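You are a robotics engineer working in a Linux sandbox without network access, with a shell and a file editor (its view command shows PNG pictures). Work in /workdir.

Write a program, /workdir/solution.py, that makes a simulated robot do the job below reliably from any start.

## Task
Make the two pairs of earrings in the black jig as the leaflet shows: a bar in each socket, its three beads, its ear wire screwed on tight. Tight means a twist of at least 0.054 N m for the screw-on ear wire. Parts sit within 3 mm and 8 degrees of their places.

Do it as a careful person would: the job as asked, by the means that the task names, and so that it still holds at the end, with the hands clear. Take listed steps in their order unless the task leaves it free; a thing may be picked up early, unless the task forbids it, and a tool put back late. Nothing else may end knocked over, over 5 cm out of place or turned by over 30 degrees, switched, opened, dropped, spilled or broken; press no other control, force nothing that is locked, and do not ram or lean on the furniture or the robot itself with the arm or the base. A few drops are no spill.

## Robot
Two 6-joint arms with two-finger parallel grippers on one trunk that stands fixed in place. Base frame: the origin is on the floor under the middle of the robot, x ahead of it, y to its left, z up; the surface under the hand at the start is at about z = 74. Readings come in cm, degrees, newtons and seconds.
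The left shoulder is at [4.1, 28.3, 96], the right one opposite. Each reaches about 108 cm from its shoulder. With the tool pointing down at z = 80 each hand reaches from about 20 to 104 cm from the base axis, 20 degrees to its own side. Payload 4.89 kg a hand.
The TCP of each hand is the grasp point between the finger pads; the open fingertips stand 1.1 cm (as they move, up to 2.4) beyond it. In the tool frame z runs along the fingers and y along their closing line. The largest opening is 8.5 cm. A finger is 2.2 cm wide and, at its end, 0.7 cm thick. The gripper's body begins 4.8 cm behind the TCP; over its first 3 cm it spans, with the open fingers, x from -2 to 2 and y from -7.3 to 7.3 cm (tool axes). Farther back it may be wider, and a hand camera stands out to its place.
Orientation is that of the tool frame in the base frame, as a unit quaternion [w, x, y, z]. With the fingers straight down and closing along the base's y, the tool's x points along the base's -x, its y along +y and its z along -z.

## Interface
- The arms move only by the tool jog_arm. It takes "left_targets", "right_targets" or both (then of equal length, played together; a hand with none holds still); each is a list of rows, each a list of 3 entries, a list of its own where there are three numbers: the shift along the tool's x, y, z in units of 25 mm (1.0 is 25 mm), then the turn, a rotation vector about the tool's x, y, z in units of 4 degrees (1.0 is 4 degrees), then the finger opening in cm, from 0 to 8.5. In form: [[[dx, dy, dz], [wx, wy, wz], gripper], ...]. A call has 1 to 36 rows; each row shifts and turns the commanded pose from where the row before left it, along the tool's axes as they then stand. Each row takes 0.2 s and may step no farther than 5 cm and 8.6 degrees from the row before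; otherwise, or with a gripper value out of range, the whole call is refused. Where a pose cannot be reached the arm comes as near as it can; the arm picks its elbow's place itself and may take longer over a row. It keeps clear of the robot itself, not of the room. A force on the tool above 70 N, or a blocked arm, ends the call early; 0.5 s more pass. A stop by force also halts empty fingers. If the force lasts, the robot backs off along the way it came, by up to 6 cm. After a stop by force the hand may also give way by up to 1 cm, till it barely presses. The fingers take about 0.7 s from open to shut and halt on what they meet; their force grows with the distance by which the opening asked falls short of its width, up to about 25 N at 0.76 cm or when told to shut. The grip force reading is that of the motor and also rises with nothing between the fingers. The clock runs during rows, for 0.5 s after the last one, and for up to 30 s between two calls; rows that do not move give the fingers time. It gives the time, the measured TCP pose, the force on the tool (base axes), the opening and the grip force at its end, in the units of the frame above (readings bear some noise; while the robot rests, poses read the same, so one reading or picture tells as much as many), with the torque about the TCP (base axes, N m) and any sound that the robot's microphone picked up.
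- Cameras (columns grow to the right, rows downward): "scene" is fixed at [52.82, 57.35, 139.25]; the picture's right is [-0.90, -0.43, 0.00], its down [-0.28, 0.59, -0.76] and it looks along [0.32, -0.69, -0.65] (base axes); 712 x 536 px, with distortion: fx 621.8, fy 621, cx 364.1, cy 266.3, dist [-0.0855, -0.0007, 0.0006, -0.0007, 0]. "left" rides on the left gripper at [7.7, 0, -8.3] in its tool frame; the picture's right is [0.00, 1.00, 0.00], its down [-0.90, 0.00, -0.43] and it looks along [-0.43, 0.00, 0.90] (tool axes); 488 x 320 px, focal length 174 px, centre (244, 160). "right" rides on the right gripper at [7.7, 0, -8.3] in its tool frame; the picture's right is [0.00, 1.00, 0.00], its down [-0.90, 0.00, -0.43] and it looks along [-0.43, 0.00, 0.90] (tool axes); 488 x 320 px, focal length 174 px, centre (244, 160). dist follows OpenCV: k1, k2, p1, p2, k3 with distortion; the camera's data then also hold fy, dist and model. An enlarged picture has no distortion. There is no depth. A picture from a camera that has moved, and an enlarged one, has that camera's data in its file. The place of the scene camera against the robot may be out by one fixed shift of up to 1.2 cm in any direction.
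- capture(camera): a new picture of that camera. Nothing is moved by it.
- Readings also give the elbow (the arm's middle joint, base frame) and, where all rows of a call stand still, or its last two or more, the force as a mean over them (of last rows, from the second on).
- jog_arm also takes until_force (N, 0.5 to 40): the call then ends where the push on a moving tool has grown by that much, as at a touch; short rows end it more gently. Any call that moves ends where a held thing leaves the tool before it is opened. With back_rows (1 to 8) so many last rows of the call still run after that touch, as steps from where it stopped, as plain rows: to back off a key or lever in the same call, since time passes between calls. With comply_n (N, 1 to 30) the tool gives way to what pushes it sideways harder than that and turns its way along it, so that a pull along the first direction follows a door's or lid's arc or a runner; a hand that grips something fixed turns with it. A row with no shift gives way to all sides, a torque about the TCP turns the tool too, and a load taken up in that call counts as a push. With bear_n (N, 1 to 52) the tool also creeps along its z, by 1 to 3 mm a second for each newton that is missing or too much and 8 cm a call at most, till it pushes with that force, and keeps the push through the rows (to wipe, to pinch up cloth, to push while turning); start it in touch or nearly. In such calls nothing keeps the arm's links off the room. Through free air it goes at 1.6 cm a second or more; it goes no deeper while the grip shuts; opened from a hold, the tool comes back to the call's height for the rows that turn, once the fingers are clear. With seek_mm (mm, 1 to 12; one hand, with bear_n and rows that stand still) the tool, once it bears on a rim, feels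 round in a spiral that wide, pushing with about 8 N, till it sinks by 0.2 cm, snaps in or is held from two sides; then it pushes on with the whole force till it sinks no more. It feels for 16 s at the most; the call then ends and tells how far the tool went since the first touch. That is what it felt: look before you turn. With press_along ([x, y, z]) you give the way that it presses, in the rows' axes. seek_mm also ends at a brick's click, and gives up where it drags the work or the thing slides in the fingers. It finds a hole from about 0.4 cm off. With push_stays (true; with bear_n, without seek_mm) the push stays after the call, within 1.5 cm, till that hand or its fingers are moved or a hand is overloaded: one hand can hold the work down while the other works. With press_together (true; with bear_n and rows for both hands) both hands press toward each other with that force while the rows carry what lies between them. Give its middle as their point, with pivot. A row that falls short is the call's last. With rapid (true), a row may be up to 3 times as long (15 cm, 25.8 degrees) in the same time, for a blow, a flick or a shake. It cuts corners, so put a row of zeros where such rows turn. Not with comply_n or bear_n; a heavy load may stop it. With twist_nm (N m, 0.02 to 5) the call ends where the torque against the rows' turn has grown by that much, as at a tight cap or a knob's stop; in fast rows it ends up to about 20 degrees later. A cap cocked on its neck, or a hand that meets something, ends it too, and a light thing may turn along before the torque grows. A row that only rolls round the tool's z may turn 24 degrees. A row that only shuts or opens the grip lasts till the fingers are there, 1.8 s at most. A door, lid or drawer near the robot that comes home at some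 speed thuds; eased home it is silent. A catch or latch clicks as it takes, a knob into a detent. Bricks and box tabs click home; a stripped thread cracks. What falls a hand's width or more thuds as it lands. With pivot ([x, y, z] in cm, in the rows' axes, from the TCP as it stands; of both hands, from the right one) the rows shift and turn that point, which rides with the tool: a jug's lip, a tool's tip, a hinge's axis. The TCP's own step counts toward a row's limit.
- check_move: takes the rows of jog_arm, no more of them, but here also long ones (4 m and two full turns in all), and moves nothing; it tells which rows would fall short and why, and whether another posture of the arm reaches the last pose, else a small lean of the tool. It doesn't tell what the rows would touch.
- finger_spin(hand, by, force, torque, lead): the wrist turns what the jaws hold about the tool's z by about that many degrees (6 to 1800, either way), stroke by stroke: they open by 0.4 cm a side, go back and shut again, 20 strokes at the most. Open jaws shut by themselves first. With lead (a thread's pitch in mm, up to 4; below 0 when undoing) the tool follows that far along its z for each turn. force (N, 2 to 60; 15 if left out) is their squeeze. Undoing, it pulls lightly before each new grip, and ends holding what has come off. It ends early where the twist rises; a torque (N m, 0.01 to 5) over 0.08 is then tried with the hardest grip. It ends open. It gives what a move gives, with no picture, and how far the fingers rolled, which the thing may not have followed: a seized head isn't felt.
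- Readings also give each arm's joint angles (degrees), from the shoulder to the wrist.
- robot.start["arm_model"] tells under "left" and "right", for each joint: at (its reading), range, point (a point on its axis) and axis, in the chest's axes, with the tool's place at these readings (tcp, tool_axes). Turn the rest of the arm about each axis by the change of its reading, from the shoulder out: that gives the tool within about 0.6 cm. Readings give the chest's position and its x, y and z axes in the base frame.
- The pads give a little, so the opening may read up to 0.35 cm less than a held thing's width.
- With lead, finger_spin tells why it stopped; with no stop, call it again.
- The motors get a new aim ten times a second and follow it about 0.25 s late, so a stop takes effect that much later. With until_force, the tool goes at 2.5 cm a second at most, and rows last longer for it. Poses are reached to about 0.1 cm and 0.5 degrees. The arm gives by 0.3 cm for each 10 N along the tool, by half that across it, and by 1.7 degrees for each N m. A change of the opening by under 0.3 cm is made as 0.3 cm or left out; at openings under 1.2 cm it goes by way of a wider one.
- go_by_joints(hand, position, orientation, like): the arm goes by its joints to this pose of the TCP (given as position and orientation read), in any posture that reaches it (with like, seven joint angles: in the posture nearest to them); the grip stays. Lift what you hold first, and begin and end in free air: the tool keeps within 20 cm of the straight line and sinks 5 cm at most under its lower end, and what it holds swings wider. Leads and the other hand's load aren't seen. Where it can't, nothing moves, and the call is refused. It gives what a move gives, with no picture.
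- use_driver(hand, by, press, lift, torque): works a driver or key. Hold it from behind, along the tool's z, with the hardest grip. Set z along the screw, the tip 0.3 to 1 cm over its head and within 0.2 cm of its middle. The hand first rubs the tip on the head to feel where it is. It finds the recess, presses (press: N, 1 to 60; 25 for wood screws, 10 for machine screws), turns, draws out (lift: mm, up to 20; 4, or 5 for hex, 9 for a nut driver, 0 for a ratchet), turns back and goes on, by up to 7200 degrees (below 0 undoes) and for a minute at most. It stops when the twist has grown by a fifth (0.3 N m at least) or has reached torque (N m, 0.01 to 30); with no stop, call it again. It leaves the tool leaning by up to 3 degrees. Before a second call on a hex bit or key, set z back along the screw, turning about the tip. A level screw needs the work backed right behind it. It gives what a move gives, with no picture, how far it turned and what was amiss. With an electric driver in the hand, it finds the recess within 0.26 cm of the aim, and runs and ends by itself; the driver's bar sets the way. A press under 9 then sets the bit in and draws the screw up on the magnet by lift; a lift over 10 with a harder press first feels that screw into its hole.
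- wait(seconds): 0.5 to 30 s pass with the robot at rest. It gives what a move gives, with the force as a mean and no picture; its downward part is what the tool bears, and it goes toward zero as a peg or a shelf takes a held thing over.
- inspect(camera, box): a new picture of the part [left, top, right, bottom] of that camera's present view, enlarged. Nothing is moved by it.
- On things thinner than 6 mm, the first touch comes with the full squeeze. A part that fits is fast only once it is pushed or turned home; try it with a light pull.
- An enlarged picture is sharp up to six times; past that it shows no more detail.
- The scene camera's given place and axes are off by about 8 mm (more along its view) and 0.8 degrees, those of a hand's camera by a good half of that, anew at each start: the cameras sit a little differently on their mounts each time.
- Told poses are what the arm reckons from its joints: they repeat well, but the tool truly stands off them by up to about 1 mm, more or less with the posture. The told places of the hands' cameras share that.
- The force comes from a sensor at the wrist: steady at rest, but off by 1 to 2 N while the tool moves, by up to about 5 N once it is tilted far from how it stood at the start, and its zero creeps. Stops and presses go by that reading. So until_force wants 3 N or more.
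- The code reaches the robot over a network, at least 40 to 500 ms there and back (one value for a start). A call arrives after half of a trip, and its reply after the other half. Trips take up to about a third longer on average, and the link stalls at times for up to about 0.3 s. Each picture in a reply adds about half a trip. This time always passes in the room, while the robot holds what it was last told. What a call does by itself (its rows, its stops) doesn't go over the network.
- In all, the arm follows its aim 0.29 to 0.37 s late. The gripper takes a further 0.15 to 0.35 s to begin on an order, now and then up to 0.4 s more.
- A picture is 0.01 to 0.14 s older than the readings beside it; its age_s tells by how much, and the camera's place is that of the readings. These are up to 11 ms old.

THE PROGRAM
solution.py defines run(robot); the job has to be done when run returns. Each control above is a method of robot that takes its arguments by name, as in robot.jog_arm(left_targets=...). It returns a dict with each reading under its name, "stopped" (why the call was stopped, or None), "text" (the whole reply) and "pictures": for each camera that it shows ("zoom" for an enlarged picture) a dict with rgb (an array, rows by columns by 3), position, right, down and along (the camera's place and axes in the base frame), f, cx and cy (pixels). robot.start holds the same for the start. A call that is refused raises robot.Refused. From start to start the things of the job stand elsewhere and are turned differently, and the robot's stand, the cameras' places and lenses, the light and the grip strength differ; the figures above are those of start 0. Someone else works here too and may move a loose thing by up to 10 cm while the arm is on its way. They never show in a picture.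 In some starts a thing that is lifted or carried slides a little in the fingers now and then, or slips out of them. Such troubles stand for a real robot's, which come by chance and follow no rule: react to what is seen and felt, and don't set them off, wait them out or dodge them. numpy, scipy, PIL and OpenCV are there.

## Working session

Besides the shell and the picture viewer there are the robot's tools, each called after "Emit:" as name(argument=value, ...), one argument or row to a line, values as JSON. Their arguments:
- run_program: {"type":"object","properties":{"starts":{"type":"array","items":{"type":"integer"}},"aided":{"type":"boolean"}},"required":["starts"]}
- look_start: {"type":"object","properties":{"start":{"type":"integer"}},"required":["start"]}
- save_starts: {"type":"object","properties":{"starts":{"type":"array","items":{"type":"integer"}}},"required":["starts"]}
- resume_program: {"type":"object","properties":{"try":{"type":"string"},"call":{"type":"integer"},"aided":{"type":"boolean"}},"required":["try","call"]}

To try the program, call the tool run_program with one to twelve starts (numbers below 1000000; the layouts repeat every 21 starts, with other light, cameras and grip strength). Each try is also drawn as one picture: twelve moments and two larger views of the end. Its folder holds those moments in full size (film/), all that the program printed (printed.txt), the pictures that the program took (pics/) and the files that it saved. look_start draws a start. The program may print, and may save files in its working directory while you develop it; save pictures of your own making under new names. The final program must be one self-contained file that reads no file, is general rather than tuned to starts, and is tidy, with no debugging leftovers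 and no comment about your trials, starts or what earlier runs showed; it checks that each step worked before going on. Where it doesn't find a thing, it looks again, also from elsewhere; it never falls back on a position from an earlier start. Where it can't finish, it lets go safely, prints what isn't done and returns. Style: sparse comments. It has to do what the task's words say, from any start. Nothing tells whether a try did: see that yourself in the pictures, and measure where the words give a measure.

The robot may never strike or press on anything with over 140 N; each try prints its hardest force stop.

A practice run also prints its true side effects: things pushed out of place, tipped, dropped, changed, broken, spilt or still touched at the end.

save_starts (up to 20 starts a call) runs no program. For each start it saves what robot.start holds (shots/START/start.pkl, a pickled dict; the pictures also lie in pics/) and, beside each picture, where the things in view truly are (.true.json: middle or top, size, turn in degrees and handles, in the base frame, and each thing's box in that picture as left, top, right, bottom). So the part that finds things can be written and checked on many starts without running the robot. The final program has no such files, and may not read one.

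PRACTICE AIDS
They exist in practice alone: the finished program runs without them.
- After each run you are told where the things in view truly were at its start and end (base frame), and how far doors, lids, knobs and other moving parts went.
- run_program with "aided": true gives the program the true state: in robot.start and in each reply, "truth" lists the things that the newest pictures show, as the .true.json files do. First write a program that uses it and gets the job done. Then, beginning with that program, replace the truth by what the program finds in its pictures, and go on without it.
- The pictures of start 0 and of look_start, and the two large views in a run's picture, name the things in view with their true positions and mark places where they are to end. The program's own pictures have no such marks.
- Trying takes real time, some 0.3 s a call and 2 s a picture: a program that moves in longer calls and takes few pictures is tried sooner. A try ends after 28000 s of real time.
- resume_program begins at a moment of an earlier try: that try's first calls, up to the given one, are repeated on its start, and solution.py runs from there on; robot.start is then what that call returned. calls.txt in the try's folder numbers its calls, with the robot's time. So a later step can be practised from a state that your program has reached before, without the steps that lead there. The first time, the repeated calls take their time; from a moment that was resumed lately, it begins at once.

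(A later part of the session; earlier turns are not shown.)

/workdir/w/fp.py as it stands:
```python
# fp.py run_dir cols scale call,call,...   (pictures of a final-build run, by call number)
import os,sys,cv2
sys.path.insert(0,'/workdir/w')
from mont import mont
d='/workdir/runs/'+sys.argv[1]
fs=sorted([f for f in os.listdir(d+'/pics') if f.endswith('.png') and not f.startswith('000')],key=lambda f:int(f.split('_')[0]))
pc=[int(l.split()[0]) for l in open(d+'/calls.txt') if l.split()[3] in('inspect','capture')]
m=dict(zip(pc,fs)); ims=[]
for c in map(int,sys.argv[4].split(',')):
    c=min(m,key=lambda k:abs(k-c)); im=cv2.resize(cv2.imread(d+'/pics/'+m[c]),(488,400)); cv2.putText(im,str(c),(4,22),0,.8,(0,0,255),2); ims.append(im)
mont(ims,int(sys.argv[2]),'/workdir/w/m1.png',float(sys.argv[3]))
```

View /workdir/w/m1.png

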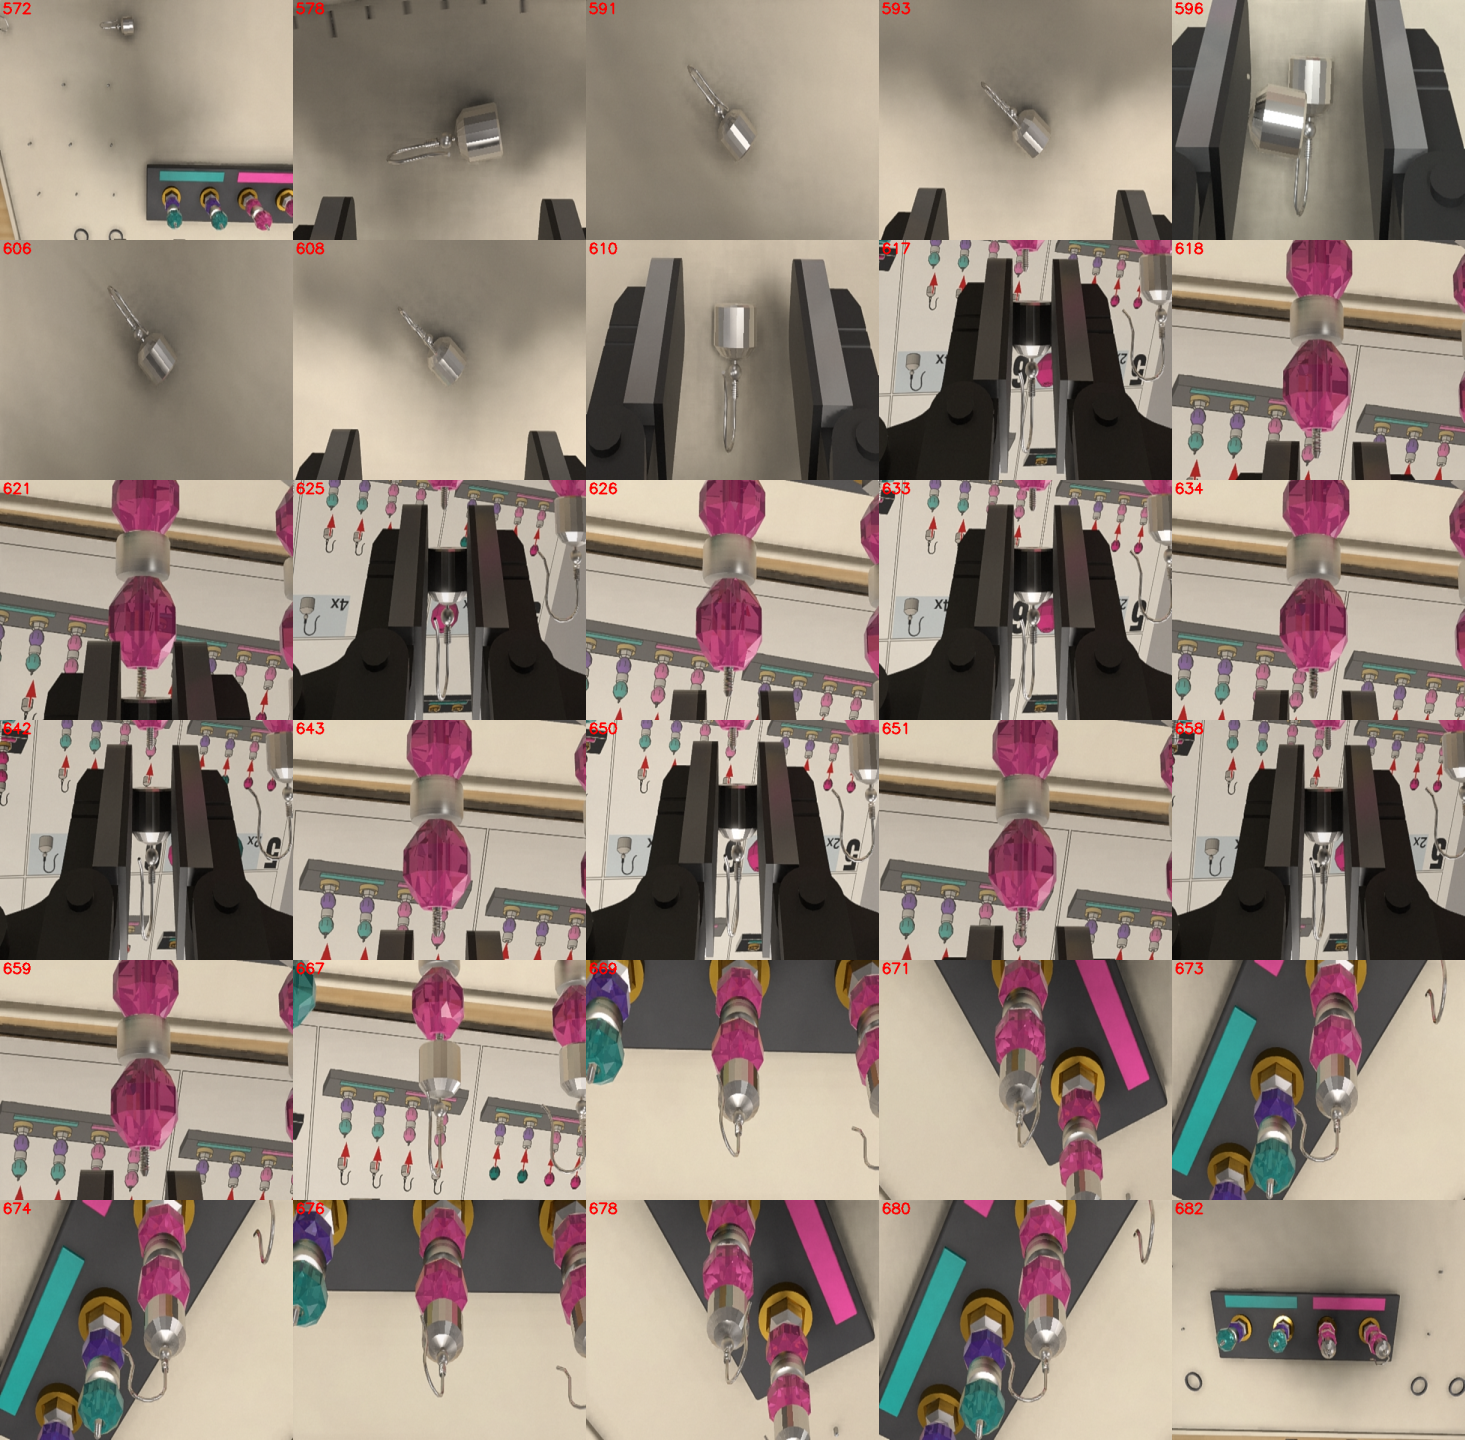

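```bash
cd /workdir; python3 w/fp.py 043_start89 3 1.0 596,667,446,508,505,669; sed -n 1,172p src/a_base.py
```

```text
"""Makes two pairs of bead earrings in their jig. Lengths are in cm, angles in degrees."""
from copy import deepcopy
from dataclasses import dataclass, replace
from itertools import product

import cv2
import numpy as np
from scipy.linalg import block_diag
from scipy.ndimage import maximum_filter, median_filter
from scipy.optimize import least_squares
from scipy.spatial import ConvexHull
from scipy.spatial.distance import cdist
from scipy.spatial.transform import Rotation

UP = np.array([0., 0., 1.])
CAMERA = np.array([7.7, 0., -8.3])
FINGERTIP = 2.38
LEAST_BEND = 10
TABLE_HEIGHT = 74.

# All work is done in the jig's frame: origin amid the sockets, level with their rings, stripes at -x, pink at +y.
TABLE, TRAY, RIM, JIG_TOP = -2.48, -1.68, -1.15, -.4
JIG_HALF = (3, 9.8)
TRAY_FRONT, TRAY_BACK, TRAY_SIDE = -17.5, 11.5, 27
TABLE_FRONT, BACK_WALL, SIDE_WALL = -24, 57.5, -66
SOCKETS = (6.6, 2.2, -2.2, -6.6)
HOLDERS = [(5.5, y) for y in (18.1, 13.5, -13.5, -18.1)]
PEGS = [(x, side * y) for x in (.5, -4.5, -9.5) for y in (13.5, 18.1, 22.7) for side in (1, -1) if x > -9 or y < 20]
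CORNERS = [(x, side * y) for x, y in ((-17, 26.4), (11, 26.4), (-2.4, 9.1), (2.4, 9.1)) for side in (1, -1)]
BAR_TIP = 5.12
HUES = dict(pink=338, purple=273, teal=166)
TIGHT = .08  # N m, with a margin over the .054 that is asked
FREE_STROKES = 11  # half turns that an ear wire runs freely on its thread

# The leaflet's steps: what goes to each socket, and the height of its centre there.
STEPS = ((('bar',) * 4, .07), (('pink', 'pink', 'purple', 'purple'), 1.42), (('rondelle',) * 4, 2.62),
         (('pink', 'pink', 'teal', 'teal'), 3.82), (('wire',) * 4, 5.24))


class Trouble(Exception):
    """Something went wrong that another try may mend."""


def turn(vector):
    return Rotation.from_rotvec(np.asarray(vector, float), degrees=True).as_matrix()


def heading(yaw):
    a = np.radians(yaw)
    return np.stack([np.cos(a), np.sin(a), 0 * a], -1)


def bearing(vector):
    return np.degrees(np.arctan2(vector[1], vector[0]))


def wrap(angle, period=360):
    return (angle + period / 2) % period - period / 2


def norm(vector):
    return np.linalg.norm(vector, axis=-1)


def unit(vector):
    return vector / np.maximum(norm(vector), 1e-9)[..., None]


def angle(a, b):
    return np.degrees(np.arccos(np.clip(a @ b, -1, 1)))


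def apart(a, b):
    return norm((np.asarray(a) - b)[..., :2])


class Pose:
    """A hand's pose: the TCP, its yaw, and the horizontal way that the fingers lean (length: degrees)."""

    def __init__(self, p, yaw, lean=(0, 0, 0)):
        self.p, self.yaw, self.lean = np.array(p, float), float(yaw), np.array(lean, float)
        self.R = turn(np.cross(self.lean, UP)) @ turn([0, 0, yaw]) @ np.diag([-1., 1., -1.])

    @classmethod
    def holding(cls, point, in_tool, yaw, lean=(0, 0, 0)):
        pose = cls(point, yaw, lean)
        pose.p -= pose.R @ in_tool
        return pose

    def moved(self, by):
        return Pose(self.p + by, self.yaw, self.lean)

    def at_height(self, z):
        return self.moved(UP * (z - self.p[2]))

    def toward(self, other, s):
        return Pose(self.p + s * (other.p - self.p), self.yaw + s * (other.yaw - self.yaw),
                    self.lean + s * (other.lean - self.lean))


class Frame:
    def __init__(self, origin=(0, 0, 0), yaw=0):
        self.origin, self.yaw, self.R = np.array(origin, float), yaw, turn([0, 0, yaw])

    def place(self, points):
        return np.asarray(points, float) @ self.R.T + self.origin

    def local(self, points):
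        return (np.asarray(points, float) - self.origin) @ self.R


class View:
    """A picture with its camera; fix corrects the camera's mount (a turn and a shift in its own axes)."""

    def __init__(self, picture, frame=Frame(), fix=np.zeros(6)):
        self.rgb = np.asarray(picture['rgb'])
        self.f, self.centre = picture['f'], np.array([picture['cx'], picture['cy']]) - .5
        u, _, vt = np.linalg.svd(np.array([picture[k] for k in ('right', 'down', 'along')], float).T)
        self.told = frame.local(picture['position']), frame.R.T @ u @ vt
        self.image = cv2.GaussianBlur(self.rgb.astype(np.float32), (0, 0), .9)
        self.clear = np.ones(self.rgb.shape[:2], np.uint8)
        self.correct(fix)

    def correct(self, fix):
        p, R = self.told
        self.p, self.R = p + R @ fix[3:], R @ turn(fix[:3])
        return self

    def pixel(self, points):
        d = (points - self.p) @ self.R
        return d[..., :2] / np.maximum(d[..., 2:], .01) * self.f + self.centre

    def on_level(self, pixels, z):
        d = (np.asarray(pixels) - self.centre) / self.f
        d = np.concatenate([d, np.ones_like(d[..., :1])], -1) @ self.R.T
        return self.p + d * (z - self.p[2]) / d[..., 2:]

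    def shows(self, pixels, border=3):
        return ((pixels > border) & (pixels < np.array(self.rgb.shape[1::-1]) - 1 - border)).all(-1)

    def scale(self, point):
        return self.f / ((point - self.p) @ self.R[:, 2])

    def across(self, point):
        """Two directions at right angles to the line of sight."""
        ray = unit(point - self.p)
        right = unit(np.cross(self.R[:, 1], ray))
        return np.array([right, np.cross(ray, right)])

    def hide(self, points, margin):
        if not len(points):
            return
        outline = cv2.convexHull(self.pixel(points).clip(-3000, 3000).astype(np.int32))
        cv2.fillConvexPoly(self.clear, outline, 0)
        cv2.polylines(self.clear, [outline], True, 0, 2 * margin + 1)

    def hide_part(self, part, margin):
        """Hides its body and what stands up from that, but not the space beside them."""
        points, heights = part.points(), part.kind.shape.points[:, 2]
        for piece in (points[heights < .8], points[heights > .6]):
            self.hide(piece, margin)


def sample(image, pixels):
    flat = np.clip(pixels, -9, 9999).astype(np.float32).reshape(-1, 2)
    padded = np.resize(flat, (-(-len(flat) // 512), 512, 2))
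    found = cv2.remap(image, padded, None, cv2.INTER_LINEAR, borderMode=cv2.BORDER_REPLICATE)
    return found.reshape(-1, *image.shape[2:])[:len(flat)].reshape(*pixels.shape[:-1], *image.shape[2:])


def blur(image, sigma):
    return cv2.GaussianBlur(image.astype(np.float32), (0, 0), sigma)
```

View /workdir/w/m1.png

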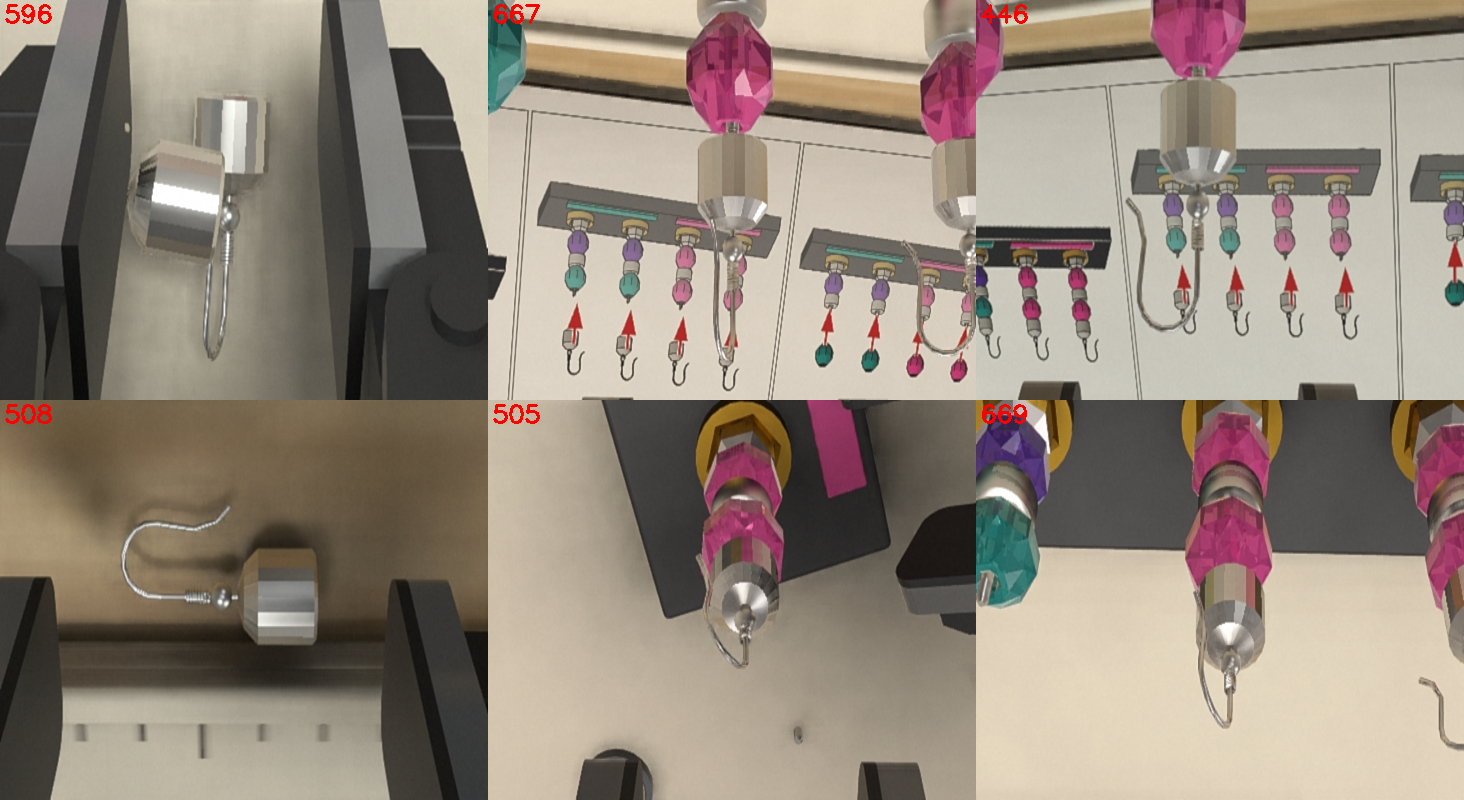

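```bash
cd /workdir; cat src/g_find.py src/f_bench.py
```

```text
def find_jig(robot):
    """The jig in the base frame, to a centimetre or two."""
    for camera in ('scene', 'left', 'right', 'scene'):
        score, jig = search_jig(View(robot.capture(camera=camera)['pictures'][camera]))
        if score > .14:
            return jig
    raise Trouble('the jig was not found')


def locate_jig(bench, arm):
    for swing in (0, 40, -40):
        view = bench.look(arm, np.zeros(3), 34, 27, bearing(-arm.base) + swing, 8)
        if view:
            found, _, agree = fit_jig([view], arm.fix, False)
            if agree > .6:
                return arm.adopt(found)
    raise Trouble('the jig was not recognised from close')


def locate_leaflet(bench):
    """Finds the white sheet by its foot and sides."""
    point = np.array([16, 0, TABLE])
    view = bench.look(bench.nearest_arm(point), point, 80, 34, 0, 20, 15)
    if view is None:
        return
    across, up = np.linspace(-20, 20, 20), np.linspace(1, 12, 10)
    outside, inside = (np.vstack([on_leaflet(across, inset), on_leaflet(21 - inset, up), on_leaflet(inset - 21, up)])
                       for inset in (-.5, .4))

    def contrast(foot):
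        paper, table = sample(view.image[..., 2], view.pixel(foot.place([inside, outside])))
        return np.mean(np.clip(np.log((paper + 10) / (table + 10)) / .3, -1, 1))

    places = product(np.arange(13, 21, .4), np.arange(-12, 12, .4), np.arange(-14, 14, 1.4))
    foot = max((Frame((x, y, TABLE), yaw) for x, y, yaw in places), key=contrast)
    note('leaflet', foot.origin, foot.yaw, round(contrast(foot), 2), foot=(foot.origin, foot.yaw))  #DBG
    bench.leaflet = leaflet_balls(foot, 21) if contrast(foot) > .6 else leaflet_balls()


def relocate(bench):
    """Finds the jig anew, in case it was pushed."""
    for arm in bench.arms:
        bench.park(arm)
    jig = find_jig(arm.robot)
    for arm in bench.arms:
        found = Frame(arm.jig.local(jig.origin) * [1, 1, 0], wrap(jig.yaw - arm.jig.yaw))
        if norm(found.origin) > 3.5 or abs(found.yaw) > 9:
            arm.adopt(found)
    for arm in bench.arms:
        locate_jig(bench, arm)
    locate_leaflet(bench)


def calibrate(bench, arm):
    """Learns how the hand's camera sits on its mount, from views of the jig all round."""
    for _ in range(3):
        locate_jig(bench, arm)
        views = []
        for distance, swing, tilt in ((19, 45, 0), (23, 95, 5), (20, 20, 35), (17, 0, 15),
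                                      (20, -45, 15), (23, -95, 5), (24, 0, 0)):
            views.append(bench.look(arm, np.zeros(3), 21, distance, bearing(-arm.base) + swing, tilt))
        found, fix, agree = fit_jig([view for view in views if view], arm.fix, True)
        if agree > .8 and sum(map(bool, views)) >= 4:
            arm.fix = fix
            arm.adopt(found)
            note('cal', arm.name, arm.jig.origin, round(arm.jig.yaw, 2), fix, round(agree, 2), origin=arm.jig.origin, yaw=arm.jig.yaw, fix=fix)  #DBG
            return
    raise Trouble('the hand camera could not be calibrated')


def upright(R):
    return turn([0, 0, bearing(R[:, 0])])


def identify(name, views, near, propped=False):
    """A score and the part, if such a one lay there: on the floor, or propped up on something."""
    kind, radius = KINDS[name], .8 if name == 'bead' else 1.4
    if kind is BAR:
        views = deepcopy(views)
        for view, rim in product(views, map(np.vstack, zip(rims(0, TABLE), rims(.3, RIM), rims(.6, TRAY)))):
            view.hide(rim[apart(rim, near) < 8], 5)
    floors = set(floor_at(near + ring(.8, 0, 4)))
    if propped:
        fits = [fit_shape(kind.shape, views, np.r_[near[:2], floor + .7], radius, kind.propped, PROPPED, None,
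                          .15 * np.eye(3)) for floor in floors]
    else:
        fits = [fit_part(kind, views, near, radius, ON_FLOOR, floor, kind.standing, kind.lying, .09)
                for floor in floors]
    score, centre, R = max(fits, key=lambda found: found[0])
    note('  ex', name, round(score, 2), centre, round(angle(R[:, 2], UP)), propped * 'propped', quiet=True)  #DBG
    if kind is BEAD:
        name = colour_at(views[0], centre) or name
    if min(apart(HOLDERS + CORNERS, centre[:2])) < 1.1:
        score -= {WIRE: .07, RONDELLE: .14}.get(kind, 0)  # empty holders and corners look much like them
    return score * (name != 'bead'), Part(name, centre, R @ turn([180 * (kind.either_way and R[2, 2] < 0), 0, 0]), True)


def examine(bench, near, guess=None):
    """Looks from above and aslant; gives the loose part that lies there, or None."""
    arm = bench.nearest_arm(near)
    ahead = bearing(arm.outward(near))
    suspects = {'bead' if name in HUES else name for name in (guess, *missing(bench)) if name}
    silver = sorted(suspects - {'bead'} | {'rondelle', 'wire'},
                    key=lambda name: (name != guess, name not in suspects, name))
    distance = 20 if 'bar' in missing(bench) else 17  # a lost bar may be standing there
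    for yaw in (ahead + np.clip(arm.pose.yaw - ahead, -50, 50), ahead + 90, ahead - 90):
        views = [bench.look(arm, near, 6 if guess in HUES else 11, distance, yaw, 0, aside) for aside in (3, 28)]
        views, found = [view for view in views if view], []
        if not views:
            continue
        for view, part in product(views, sum(bench.stacks, [])):
            view.hide_part(part, 2)
        names = sorted(suspects) if on_jig(near) else ['bead'] if colour_at(views[0], near) else silver
        for name, propped in [(name, False) for name in names] + [(name, True) for name in names if name in suspects]:
            if propped and all(score < .6 * part.kind.sure for score, part in found):
                break
            score, part = identify(name, views, near, propped)
            if all(apart(part.centre, (0, y, 0)) > .8
                   for y, stack in zip(SOCKETS, bench.stacks) if stack or part.kind is not BAR):
                if score > part.kind.sure + .03 * propped:
                    return part
                found.append((score, part))
        score, part = max((item for item in found if {item[1].name} == suspects),
                          key=lambda item: item[0], default=(0, None))
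        if score > .68:
            return part
        if all(score < .75 * part.kind.sure for score, part in found):
            break
    return None


def missing(bench):
    wanted = [name for names, _ in STEPS for name in names]
    for part in bench.parts():
        if part.name in wanted:
            wanted.remove(part.name)
    return wanted


def register(bench, part):
    if part:
        bench.loose = [other for other in bench.loose if apart(part.centre, other.centre) > .7] + [part]


def sweep(bench, cells, yaw, near, thorough):
    """Looks down on one cell after another and lists what lies there, till no part is missing."""
    empty = [] if thorough else [(*place, TRAY + .6, .9) for place in HOLDERS]
    for cell in (np.array([*cell, TRAY]) for cell in cells if missing(bench)):
        view = bench.look(bench.nearest_arm(cell), cell, 40 if yaw else 32, 25, yaw, 0, 10)
        if view is None:
            continue
        for part in bench.parts():
            if part not in bench.loose or part.kind is BAR:
                view.hide_part(part, 5)
        view.hide(bench.leaflet[:, :3], 8)
        for y in SOCKETS:
            view.hide(np.vstack([ring(1.1, 0), ring(1.1, JIG_TOP)]) + (0, y, 0), 2)
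        faint = yaw or near is not None and apart(cell, near) < 12  # a fallen part may mirror the tray
        for place in spots(view, cell, (7.5, 10.3), .1 if faint else .27):
            known = np.vstack([(0, 0, 99, 0), *empty] + [part.balls() for part in bench.loose])
            fixture = on_jig(place, .5) and near is None or place[0] < TABLE_FRONT
            if fixture or (norm(known[:, :3] - place) - known[:, 3]).min() < .6:
                continue
            colour = colour_at(view, place)
            if colour and not on_jig(place, .5):
                part = Part(colour, place + .2 * UP, np.eye(3))
            else:
                wanted = {*missing(bench)} if thorough or on_jig(place, .5) else {*missing(bench)} - {*HUES}
                part = examine(bench, place) if wanted else None
            note('spot', place[:2], colour, part and part.name, quiet=True)  #DBG
            if part is None:
                empty.append((*place, .9 * (min(apart(HOLDERS, place[:2])) < 1.1)))
            elif all(apart(part.centre, other.centre) > .7 for other in bench.loose):
                bench.loose.append(part)


def survey(bench, near=None, thorough=False):
    """Searches the tray and the table round it from near outward; if thorough, farther and from other sides too."""
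    inner = [(x, y) for k, y in enumerate((-28, -9.3, 9.3, 28)) for x in (6, -6, -19)[::(-1) ** k]]
    outer = [(x, y) for x, y in product((18, 6, -6, -19), (42, 28, 9.3, -9.3, -28, -42)) if (x, y) not in inner]
    cells = inner
    if near is not None:
        cells = [near[:2], *sorted(inner + outer, key=lambda cell: apart(near[:2], cell) + 8 * (cell in outer))]
    for cells, yaw in [(cells, 0), (inner, 150), (inner, -70)] if thorough else [(cells[:13], 0)]:
        sweep(bench, cells, yaw, near, thorough)


def rims(inset, z):
    """Points along the tray's four sides."""
    front, back, side = TRAY_FRONT + inset, TRAY_BACK - inset, TRAY_SIDE - inset
    ends = [(front, -side, z), (front, side, z), (back, side, z), (back, -side, z)]
    return [np.linspace(a, b, 150) for a, b in zip(ends, np.roll(ends, 1, 0))]


def on_leaflet(across, up):
    return np.stack(np.broadcast_arrays(.52 * up, across, .854 * up), -1)


def leaflet_balls(foot=Frame((13.5, 0, TABLE)), half=29.5):
    """The leaflet and its stand; by default, all the room that they may take."""
    rows = [on_leaflet([-half, half], up) * [1, 1, raised] for up in np.arange(0, 31, 1.5) for raised in (0, 1)]
    return np.vstack([chain(*foot.place(row), 1, 1.5) for row in rows])


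def furniture():
    """The tray's rim, pegs and holders and the jig, as balls."""
    balls = [np.c_[rim, np.full(len(rim), .35)] for rim in rims(.3, RIM - .3)]
    balls += [chain((*peg, TRAY + .2), (*peg, TRAY + .5), .12, 1) for peg in PEGS]
    balls += [np.c_[ring(.87, TRAY + .14, 20) + (*place, 0), np.full(20, .13)] for place in HOLDERS]
    balls += [chain((x, -9.4, JIG_TOP - .4), (x, 9.4, JIG_TOP - .4), .4, .7) for x in np.linspace(-2.6, 2.6, 6)]
    balls += [np.c_[ring(.85, -.2, 12) + (0, y, 0), np.full(12, .22)] for y in SOCKETS]
    return np.vstack(balls)


def gap(pose, opening, balls, load=None):
    """How near the hand, or the part in it, comes to any of the balls."""
    local = (balls[:, :3] - pose.p) @ pose.R
    near = norm(local - [0, 0, -8]) < 18 + balls[:, 3]
    local, boxes = local[near], hand_boxes(opening)[:, :, None]
    folded = np.c_[local[:, 0], abs(local[:, 1]), local[:, 2]]
    gaps = norm(np.maximum(np.maximum(boxes[:, 0] - folded, folded - boxes[:, 1]), 0))
    if load:
        held = load.balls()[:, None]
        gaps = np.vstack([gaps, norm(local - held[..., :3]) - held[..., 3]])
    return np.min(gaps - balls[near, 3], initial=9)


class Bench:
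    """The arms, the parts, and the ways that the hands can take among them."""

    def __init__(self, arms):
        self.arms, self.fixed, self.leaflet = arms, furniture(), leaflet_balls()
        self.loose = [Part('bar', np.array([*place, TRAY + .55]), np.eye(3)) for place in HOLDERS]
        self.stacks, self.tight, self.in_doubt = [[] for _ in SOCKETS], set(), False

    def parts(self):
        return self.loose + sum(self.stacks, [])

    def other(self, arm):
        return self.arms[arm is self.arms[0]]

    def nearest_arm(self, point):
        return min(self.arms, key=lambda arm: apart(point, arm.base))

    def balls(self, without=()):
        return np.vstack([self.fixed, self.leaflet] + [part.balls() for part in self.parts() if part not in without])

    def elbow_room(self, arm, pose):
        """The room between an arm's links and the table, the walls and the leaflet."""
        line = arm.solve(pose)[3]
        x, y, z = line.T
        return min(z.min() - TABLE - 1, BACK_WALL - x.max(), y.min() - SIDE_WALL,
                   cdist(line, self.leaflet[:, :3]).min()) - 7

    def allows(self, arm, pose):
        """Whether the arm reaches the pose, with its links and its camera clear."""
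        camera = pose.p + pose.R @ CAMERA
        return (arm.reaches(pose, LEAST_BEND, 170) and camera[2] > floor_at(camera) + 2
                and self.elbow_room(arm, pose) > 2)

    def travel(self, arm, goal):
        """Goes up, across and down, as low as is clear; out of a tight place it first steps aside."""
        other = self.other(arm)
        balls = np.vstack([self.balls(), chain(other.p - 6 * other.R[:, 2], other.p - 22 * other.R[:, 2], 5, 3)])
        start, goal, opening = arm.pose, arm.solve(goal)[0], max(arm.grip, arm.opening)

        def clear(a, b, margin):
            count = int(max(norm(b.p - a.p), abs(b.yaw - a.yaw) / 8)) + 2
            way = (a.toward(b, s) for s in np.linspace(0, 1, count))
            return all(gap(pose, opening, balls, arm.load) > margin and arm.reaches(pose, 2)
                       and self.elbow_room(arm, pose) > elbow_margin for pose in way)

        leaving, arriving = (min(gap(pose, opening, balls, arm.load) - .1, 1) for pose in (start, goal))
        elbow_margin = min(self.elbow_room(arm, start), self.elbow_room(arm, goal), 2) - .8
        for first in (start, *map(start.moved, [-3 * start.R[:, 2], *ring(2.5, .5, 8)])):
            if first is not start and not clear(start, first, leaving):
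                continue
            for rise in (0, 1.5, 3, 5, 7, 9, 12, 15, 18, 22, 26):
                level = min(start.p[2], goal.p[2]) + rise
                a, b = (arm.within_reach(pose.at_height(level)) if level > pose.p[2] else pose
                        for pose in (first, goal))
                if (clear(a, b, 1.2) and (a is first or clear(first, a, leaving))
                        and (b is goal or clear(b, goal, arriving))):
                    stops = [pose for pose in dict.fromkeys((first, a, b)) if pose not in (start, goal)]
                    return arm.go(*stops, goal, settle=1, brisk=not arm.load)
        raise Trouble('the hand has no clear way')

    def park(self, arm):
        if norm(arm.p - arm.home.p) > 1:
            self.travel(arm, arm.home)

    def look(self, arm, point, span, distance, yaw, tilt=0, aside=12):
        """A picture of the point from a free pose, in which it lies so many degrees aside of the fingers' way."""
        balls = self.balls()
        for back, extra in product(range(0, 13, 3), range(0, 50, 4)):
            in_tool = CAMERA + (distance + back) * turn([0, -aside, 0]) @ UP
            pose = Pose.holding(point, in_tool, yaw, tilt * heading(yaw) + extra * arm.outward(point))
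            if arm.reaches(pose):
                if self.allows(arm, pose) and gap(pose, arm.grip, balls) > 1.5:
                    self.park(self.other(arm))
                    self.travel(arm, pose)
                    return arm.inspect(point, span)
                distance += .7
        return None
```

```bash
cd /workdir; cat src/h_plan.py src/b_arm.py
```

```text
def leaning(point, in_tool, yaw, tilt):
    return Pose.holding(point, in_tool, yaw, tilt * heading(yaw))


def top_up(held):
    """A held bead with the end that faces the hand counted as its top."""
    return Part(held.name, held.centre, held.R @ turn([180 * (held.kind.either_way and held.R[2, 2] > 0), 0, 0]))


def erecting(held, point, yaw):
    """The pose in which the held part stands upright at the point."""
    axis = Pose(point, yaw).R @ held.R[:, 2]
    return Pose.holding(point, held.centre, yaw, unit(axis * [1, 1, 0]) * angle(axis, UP))


def place_of(step, socket):
    return np.array([0, SOCKETS[socket], STEPS[step][1]])


def slide(step):
    """How far a part goes down from where it meets the socket, or the bar's tip."""
    return (.55 if step == 0 else BAR_TIP + KINDS[STEPS[step][0][0]].shape.height(np.eye(3))) - STEPS[step][1]


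def crowding(room):
    return 5 * max(.55 - room, 0)


def placing(bench, arm, held, socket, near_yaw=None):
    """The best pose in which the held part sits in its place, as (cost, pose); None if there is none."""
    step, held = len(bench.stacks[socket]), top_up(held)
    seat, balls = place_of(step, socket), bench.balls(bench.stacks[socket])
    level = erecting(held, seat, 0)
    if norm(level.lean) > (56 if near_yaw is None else 60):
        return None
    # The bar's hexagon matches the socket's; the first bead's flats face the fingers that will brace it.
    phase, period = ((0, 60), (22.5, 45), (0, 15))[min(step, 2)]
    first = phase - bearing(held.out_of(level).R[:, 0])
    best = None
    for yaw in first + np.arange(0, 360, period):
        pose = erecting(held, seat, yaw)
        if bench.allows(arm, pose) and arm.reaches(pose.moved((slide(step) + .9) * UP), LEAST_BEND - 3):
            pose, roll, bend, _ = arm.solve(pose)
            room = gap(pose, held.kind.width + 1.4, balls)
            cost = (crowding(room) + abs(roll) / 400 + max(20 - bend, 0) / 15
                    + (norm(level.lean) / 45) ** 2 + max(-level.lean[0], 0) / 90)
            cost += 0 if near_yaw is None else abs(pose.yaw - near_yaw) / 20
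            if room > .2 and (best is None or cost < best[0]):
                best = cost, pose
    return best


@dataclass
class Grasp:
    cost: float
    arm: Arm
    pose: Pose
    width: float
    opening: float
    seat: Pose = None


def holds_on(part):
    """Where the fingers can close on a part, as (point, yaws, width, how far off the pads' middle the point may be).

    All but the first only serve to lay it elsewhere."""
    kind, axis, both = part.kind, part.R[:, 2], np.array([0, 180])
    if axis[2] > (.995 if kind is BAR else .96):
        leeway = .8 if kind in (BAR, BEAD) else .62  # a round part would shoot out from the pads' edges
        yield part.centre + 3 * axis * (kind is BAR), bearing(part.R[:, 0]) + np.array(kind.grips), kind.width, leeway
        if kind is WIRE:
            yield part.centre + part.R @ (.475, 0, 1.6), bearing(part.R[:, 0]) + np.arange(0, 360, 15), 1.15, .7
        return
    if kind is BAR:
        for along, width in ((3, kind.width), (1.7, kind.width), (4, kind.width), (0, 1.4)):
            yield part.centre + along * axis, bearing(axis) + both, width, .8
    else:
        yield part.centre, bearing(axis) + both, kind.width, .8
    whole = part.points()
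    pieces = [whole] if kind.either_way else [whole, whole[norm(whole - part.centre) < .9]]
    for points, yaw in product(pieces, bearing(axis) + np.arange(18, 170, 12)):
        depths = points @ heading(yaw + 90)
        a, b = points[depths > depths.max() - .03].mean(0), points[depths < depths.min() + .03].mean(0)
        skew = abs((a - b) @ heading(yaw))
        if angle(unit(a - b), heading(yaw + 90)) < 24 and skew < 1.3:
            yield np.r_[(a + b)[:2] / 2, min(a[2], b[2])], yaw + both, np.ptp(depths), .92 - skew / 2
    if kind is WIRE:
        yield part.centre + part.R @ (.475, 0, 1.9), bearing(axis) + both, 1.05, .8


def grasps(bench, part, point, yaws, width, leeway):
    """The ways to close the fingers on that point, as (least cost, Grasp), the handiest first."""
    floor = floor_at(part.centre)
    floor = max(floor + np.clip(part.centre[2] - part.kind.shape.height(part.R) - floor, -.15, .15),
                floor_at(point) - .15)
    tip, ways = FINGERTIP - max(width - 1.3, 0) ** 2 / 30, []
    for tilt, edge, depth in product((0, 6, 12, 20, 28, 36, 45, 52), (0, .62 * leeway, leeway),
                                     (.6, .45, .32, .2, .08)):
        lean = np.radians(tilt)
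        low = point[2] - floor - depth * np.cos(lean) - (1.1 - edge) * np.sin(lean)
        if low > .13 and (part.R[2, 2] > .96 or depth > .15):
            cost = (tilt / 45) ** 2 + tilt / 90 + .9 * edge + .3 / (depth + .1) * (.6 - depth)
            ways += [(cost + .3 * (side > 0 < tilt), side * tilt, (side * edge, 0, tip - depth))
                     for side in ((1, -1) if tilt or edge else (1,))]
    balls, outline = bench.balls([part]), part.points()[::3]
    balls, outline = balls[apart(balls[:, :3], part.centre) < 26], np.c_[outline, np.zeros(len(outline))]
    for least, tilt, in_tool in sorted(ways):
        for arm, yaw in product(bench.arms, yaws):
            pose = leaning(point, in_tool, yaw, tilt)
            if not arm.reaches(pose.moved(hover_height(part) * UP), LEAST_BEND - 3):
                continue
            if not part.kind.either_way and gap(pose, width + .3, outline) < (.13 if part.kind is WIRE else .05):
                continue
            room, opening = max((min(gap(pose, width + slack, balls), slack / 1.8), width + slack)
                                for slack in (1.3, .9, .5))
            room = min(room, gap(pose, width, balls) + .03)
            tips = corners(np.array([(-1.1, -opening / 2 - .7, tip), (1.1, opening / 2 + .7, tip)])) @ pose.R.T + pose.p
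            if room > .06 and (tips[:, 2] > floor_at(tips) - .05).all() and bench.allows(arm, pose):
                pose, roll, bend, _ = arm.solve(pose)
                cost = (least + crowding(room) + abs(roll) / 400 + max(20 - bend, 0) / 15
                        + apart(point, arm.base) / 40 - 1.2)
                yield least, Grasp(cost, arm, pose, width, max(opening, 1.3))


def hover_height(part):
    return 3.6 if part.kind in (BAR, WIRE) and part.R[2, 2] > .9 else 2.6


def standing_tilt(held):
    """The hand's tilt at which a held bar can be stood on the tray, where it rights itself; None if there is none."""
    tilt = np.clip(erecting(held, UP, 0).lean[0], -54, 54)
    pose = leaning(.55 * UP, held.centre, 0, tilt)
    stands = held.kind is BAR and angle(pose.R @ held.R[:, 2], UP) < 10
    return tilt if stands and (pose.p + pose.R @ CAMERA)[2] > 2.5 else None


def plan(bench, part, socket, tried):
    """The best grasp from which the part can go straight to its place, or else any that can lay it elsewhere."""
    direct, any_way, known = None, None, {}
    for rank, hold in enumerate(holds_on(part)):
        for least, grasp in grasps(bench, part, *hold):
            if direct and (rank or least + .3 > direct.cost):
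                return direct
            if rank and any_way and least > any_way.cost:
                break
            failures = sum(apart(grasp.pose.p, old.p) < 1.5 and abs(wrap(grasp.pose.yaw - old.yaw, 180)) < 20
                           for old in tried)
            if failures > 1:
                continue
            held = part.into(grasp.pose)
            grasp.cost += 2 * failures + bool(rank) + 2 * (part.kind is WIRE and grasp.width < WIRE.width)
            grasp.cost += 4 * (part.kind is BAR and standing_tilt(held) is None)
            if any_way is None or grasp.cost < any_way.cost:
                any_way = grasp
            head_hidden = part.kind is BAR and held.centre[0] + .62 * (held.centre[2] - FINGERTIP) < 1.35
            if rank or head_hidden or direct and grasp.cost > direct.cost:
                continue
            key = (grasp.arm, *np.round(top_up(held).R[:, 2], 1),
                   part.kind is BAR and round(bearing(held.R[:, 0]) % 60 / 4))
            if key not in known:
                known[key] = placing(bench, grasp.arm, held, socket)
            if known[key] and (direct is None or grasp.cost + known[key][0] < direct.cost):
                direct = replace(grasp, cost=grasp.cost + known[key][0], seat=known[key][1])
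    return direct or any_way


def dragging(bench, part):
    """The arm, the pose and the way by which shut fingertips can draw a hemmed-in part into the open."""
    balls, own = bench.balls([part]), part.balls()[:, None]
    balls = balls[apart(balls[:, :3], part.centre) < 26]
    top = part.centre + (part.kind.shape.height(part.R) - .1) * UP
    proud = balls[balls[:, 2] + balls[:, 3] > floor_at(part.centre) + .2]

    def worth(way):
        """The room that the part has along the way, and that a hand has round its end."""
        passage = min((norm(own[..., :3] + share * way - proud[:, :3]) - own[..., 3] - proud[:, 3]).min()
                      for share in (.3, .6, 1))
        openness = (apart(proud[:, :3], part.centre + way) - .5 * (proud[:, 2] - top[2]).clip(0, 7)).min()
        return 4 * min(passage, .1) + min(openness, 3) - way[0] / 8

    ways, options = [(worth(way), way) for way in 1.8 * heading(np.arange(0, 360, 15))], []
    touches = [(0, 0), (0, .9), (0, -.9), (-8, -1), (12, 1), (24, 1), (40, 1.1), (55, 1.1)]
    for arm, yaw, (tilt, edge), side in product(bench.arms, range(0, 360, 15), touches, (0, .3, -.3, .55, -.55)):
        pose = leaning(top, (edge, side, FINGERTIP), yaw, tilt)
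        clear = gap(pose, 0, balls)
        if clear > .02 and bench.allows(arm, pose):
            pose, roll, _, _ = arm.solve(pose)
            cost = (crowding(clear + .3) + abs(tilt) / 40 + abs(edge) / 2 + abs(side) + abs(roll) / 400
                    + apart(top, arm.base) / 80)
            options += [(cost - value + abs(pose.R[:, 1] @ way) / 8, arm, pose, way) for value, way in ways]
    for _, arm, pose, way in sorted(options, key=lambda option: option[0]):
        passed = map(pose.moved, (.5 * UP - 2 * pose.R[:, 2], .5 * UP, way / 2, way))
        if all(gap(place, 0, balls) > .02 and bench.allows(arm, place) for place in passed):
            return arm, pose, way
    raise LookupError(f'the {part.name} cannot be grasped')


def laying(bench, arm, held, tilt):
    """A pose that puts the held part on a free patch: a bar upright if it can, else the top toward the robot."""
    balls = bench.balls()
    toward_robot = bearing(bench.arms[0].base + bench.arms[1].base)
    options = []
    for lean in (standing_tilt(held), tilt, 0):
        for x, y, yaw in product((-7, -9.5, -12), np.arange(-9, 10, 3), range(0, 360, 20)) if lean is not None else ():
            part = held.out_of(leaning((x, y, 0), held.centre, yaw, lean))
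            part.centre[2] = TRAY + part.kind.shape.height(part.R)
            pose = leaning(part.centre, held.centre, yaw, lean)
            if bench.allows(arm, pose):
                room = min(gap(pose, arm.opening + 1.6, balls) + 1.5,
                           (apart(balls[:, :3], part.centre) - balls[:, 3]).min(), 4.5)
                astray = abs(wrap(bearing(part.R[:, 2]) - toward_robot)) / 60 * (part.R[2, 2] < .9)
                if room > 1.7:
                    options.append((room - astray - abs(arm.solve(pose)[1]) / 200 - abs(y) / 30, pose))
        if options:
            return max(options, key=lambda option: option[0])[1]
    raise Trouble('there is nowhere to lay the part')


def hand_boxes(opening):
    """The hand as boxes (low corner, high corner) in the half of the tool frame with y above 0."""
    g = opening / 2
    return np.array([[(-1.1, g, -1.4), (1.1, g + .7, FINGERTIP)], [(-1.1, g, -1.4), (1.1, g + 1.3, 1.5)],
                     [(-1.4, g, -2), (1.4, g + 2.1, -.9)], [(-2, 0, -4), (2, g + 3.2, -1.8)],
                     [(-2, 0, -5.5), (2, g / 2 + 5, -4)], [(-3.8, 0, -8), (3.8, 6.9, -5.5)],
                     [(-4.6, 0, -22), (4.6, 4.6, -8)], [(4, 0, -12), (9.5, 2.5, -7.6)]])


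def corners(box):
    return np.array(list(product(*box.T)))


class Arm:
    """One arm, with its poses and pictures in the jig's frame as this arm sees it."""

    def __init__(self, robot, name, jig):
        self.robot, self.name = robot, name
        model, chest = robot.start['arm_model'][name], np.array(robot.start['chest position'])
        joints, across = np.array(model['point']) + chest, unit(np.array(model['axis'][1]))
        tcp, along = np.array(model['tcp']) + chest, np.array(model['tool_axes'][2])
        self.hand_length = (tcp - joints[5]) @ along
        wrist = tcp - self.hand_length * along
        self.upper, self.fore, self.link = (norm(np.cross(d, across)) for d in (
            joints[3] - joints[1], joints[4] - joints[3], wrist - joints[4]))
        self.offset = (wrist - joints[0]) @ across
        self.base = jig.local(joints[0])
        self.home = Pose(jig.local(joints[0] * [1, .85, 1] + [42, 0, 8]), -jig.yaw)
        self.jig, self.fix, self.grip, self.load = jig, np.zeros(6), 3, None
        self.read(robot.start)

    def read(self, reply):
        self.reply = reply
        w, x, y, z = reply[self.name + '_orientation']
        self.p = self.jig.local(reply[self.name + '_position'])
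        self.R = self.jig.R.T @ Rotation.from_quat([x, y, z, w]).as_matrix()
        self.opening, self.squeeze = reply[self.name + '_opening'], reply[self.name + '_grip_force']
        self.force = np.array(reply[self.name + '_wrist_force']) @ self.jig.R
        self.twist = reply[self.name + '_moment'][2]
        along = self.R[:, 2]
        lean = unit(along * [1, 1, 0]) * np.degrees(np.arctan2(norm(along[:2]), -along[2]))
        self.pose = self.solve(Pose(self.p, bearing(-turn(np.cross(UP, lean)) @ self.R[:, 0]), lean))[0]

    def adopt(self, found):
        self.jig = Frame(self.jig.place(found.origin), self.jig.yaw + found.yaw)
        self.base, self.home = found.local(self.base), Pose(found.local(self.home.p), -self.jig.yaw)
        self.read(self.reply)

    def solve(self, pose):
        """The pose with its yaw wound into the last joint's range, that joint, the elbow's bend and the arm's line."""
        wrist = pose.p - self.hand_length * pose.R[:, 2]
        swing = bearing(wrist - self.base) - np.degrees(np.arcsin(self.offset / max(apart(wrist, self.base), 20)))
        swing = wrap(swing + self.jig.yaw) - self.jig.yaw
        out, across = heading(swing), heading(swing + 90)
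        link = unit(np.cross(pose.R[:, 2], across))
        roll = np.degrees(np.arctan2(-link @ pose.R[:, 1], -link @ pose.R[:, 0]))
        knuckle = wrist - self.link * link
        r, h = (knuckle - self.base) @ out, knuckle[2] - self.base[2]
        bend = np.arccos(np.clip((r * r + h * h - self.upper ** 2 - self.fore ** 2)
                                 / (2 * self.upper * self.fore), -1, 1))
        lift = np.arctan2(h, r) + np.arctan2(self.fore * np.sin(bend), self.upper + self.fore * np.cos(bend))
        elbow = self.base + self.upper * (np.cos(lift) * out + np.sin(lift) * UP)
        bends = wrist, knuckle, knuckle - self.offset * across, elbow
        line = np.vstack([np.linspace(a, b, count) for a, b, count in zip(bends, bends[1:], (2, 3, 7))])
        return Pose(pose.p, swing + roll + wrap(pose.yaw - swing - roll), pose.lean), roll, np.degrees(bend), line

    def reaches(self, pose, least_bend=14, most_roll=172):
        _, roll, bend, _ = self.solve(pose)
        return least_bend < bend < 148 and abs(roll) < most_roll

    def outward(self, point):
        return unit((point - self.base) * [1, 1, 0])

    def within_reach(self, pose):
        """A pose in free air, drawn toward the shoulder as far as it takes to reach it."""
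        for step in np.arange(0, 15, .5):
            drawn = pose.moved(-step * self.outward(pose.p))
            if self.reaches(drawn, 10):
                return drawn
        return pose

    def jog(self, rows, **options):
        """Plays rows of (shift, turn, opening); tells whether they ran without a stop."""
        rows = [[[float(x) / 2.5 for x in d], [float(x) / 4 for x in w], float(g)] for d, w, g in rows]
        for first in range(0, len(rows), 36):
            self.read(self.robot.jog_arm(**{self.name + '_targets': rows[first:first + 36]}, **options))
            if self.reply['stopped']:
                return False
        return True

    def still(self, count=1):
        return [((0, 0, 0), (0, 0, 0), self.grip)] * count

    def go(self, *poses, settle=0, brisk=False):
        rows, start, p, R = [], self.pose, self.p, self.R
        pace, turning = (6, 15) if brisk else (3.6, 7.6)
        for goal in poses:
            swing = np.hypot(goal.yaw - start.yaw, norm(goal.lean - start.lean))
            count = int(max(norm(goal.p - start.p) / pace, swing / turning)) + 1
            for k in range(count):
                pose = start.toward(goal, (k + 1) / count)
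                rows.append((R.T @ (pose.p - p), Rotation.from_matrix(R.T @ pose.R).as_rotvec(True), self.grip))
                p, R = pose.p, pose.R
            rows += self.still(settle if goal is poses[-1] else 1)
            start = goal
        if not self.jog(rows, rapid=brisk):
            raise Trouble('the hand was stopped on its way')

    def shift(self, by, step=2., **options):
        count = int(norm(by) / step) + 1
        return self.jog([(self.R.T @ by / count, (0, 0, 0), self.grip)] * count, **options)

    def trim(self, point):
        """The arm moves in whole millimetres; this takes the nearest one."""
        for _ in range(2):
            error = self.jig.R @ (point - self.p)
            if abs(error[:2]).max() < .065 and abs(error[2]) < .09:
                break
            self.shift(np.round(error, 1) @ self.jig.R)

    def feel(self, by, force=4, step=.15):
        """Moves till a touch; tells whether there was one."""
        return not self.shift(np.asarray(by, float), step, until_force=force)

        self.grip = opening
        self.jog(self.still())

    def inspect(self, point, span):
        """An enlarged picture, span wide at the point."""
        x, y, z = self.R.T @ (point - self.p) - CAMERA
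        depth = max(.903 * z - .43 * x, 1)
        width = int(np.clip(174.5 * span / depth, 82, 480))
        size = np.array([width, round(width * 320 / 488)])
        middle = np.array([244, 160]) + 174.5 / depth * np.array([y, -.903 * x - .43 * z])
        corner = np.clip(np.round(middle - size / 2), 0, [488, 320] - size)
        reply = self.robot.inspect(camera=self.name, box=[int(v) for v in (*corner, *(corner + size))])
        view = View(reply['pictures']['zoom'], self.jig, self.fix)
        for box, side in product(hand_boxes(self.opening)[:3], (1, -1)):
            view.hide(corners(box) * [1, side, 1] @ self.R.T + self.p, 2)
        return view
```

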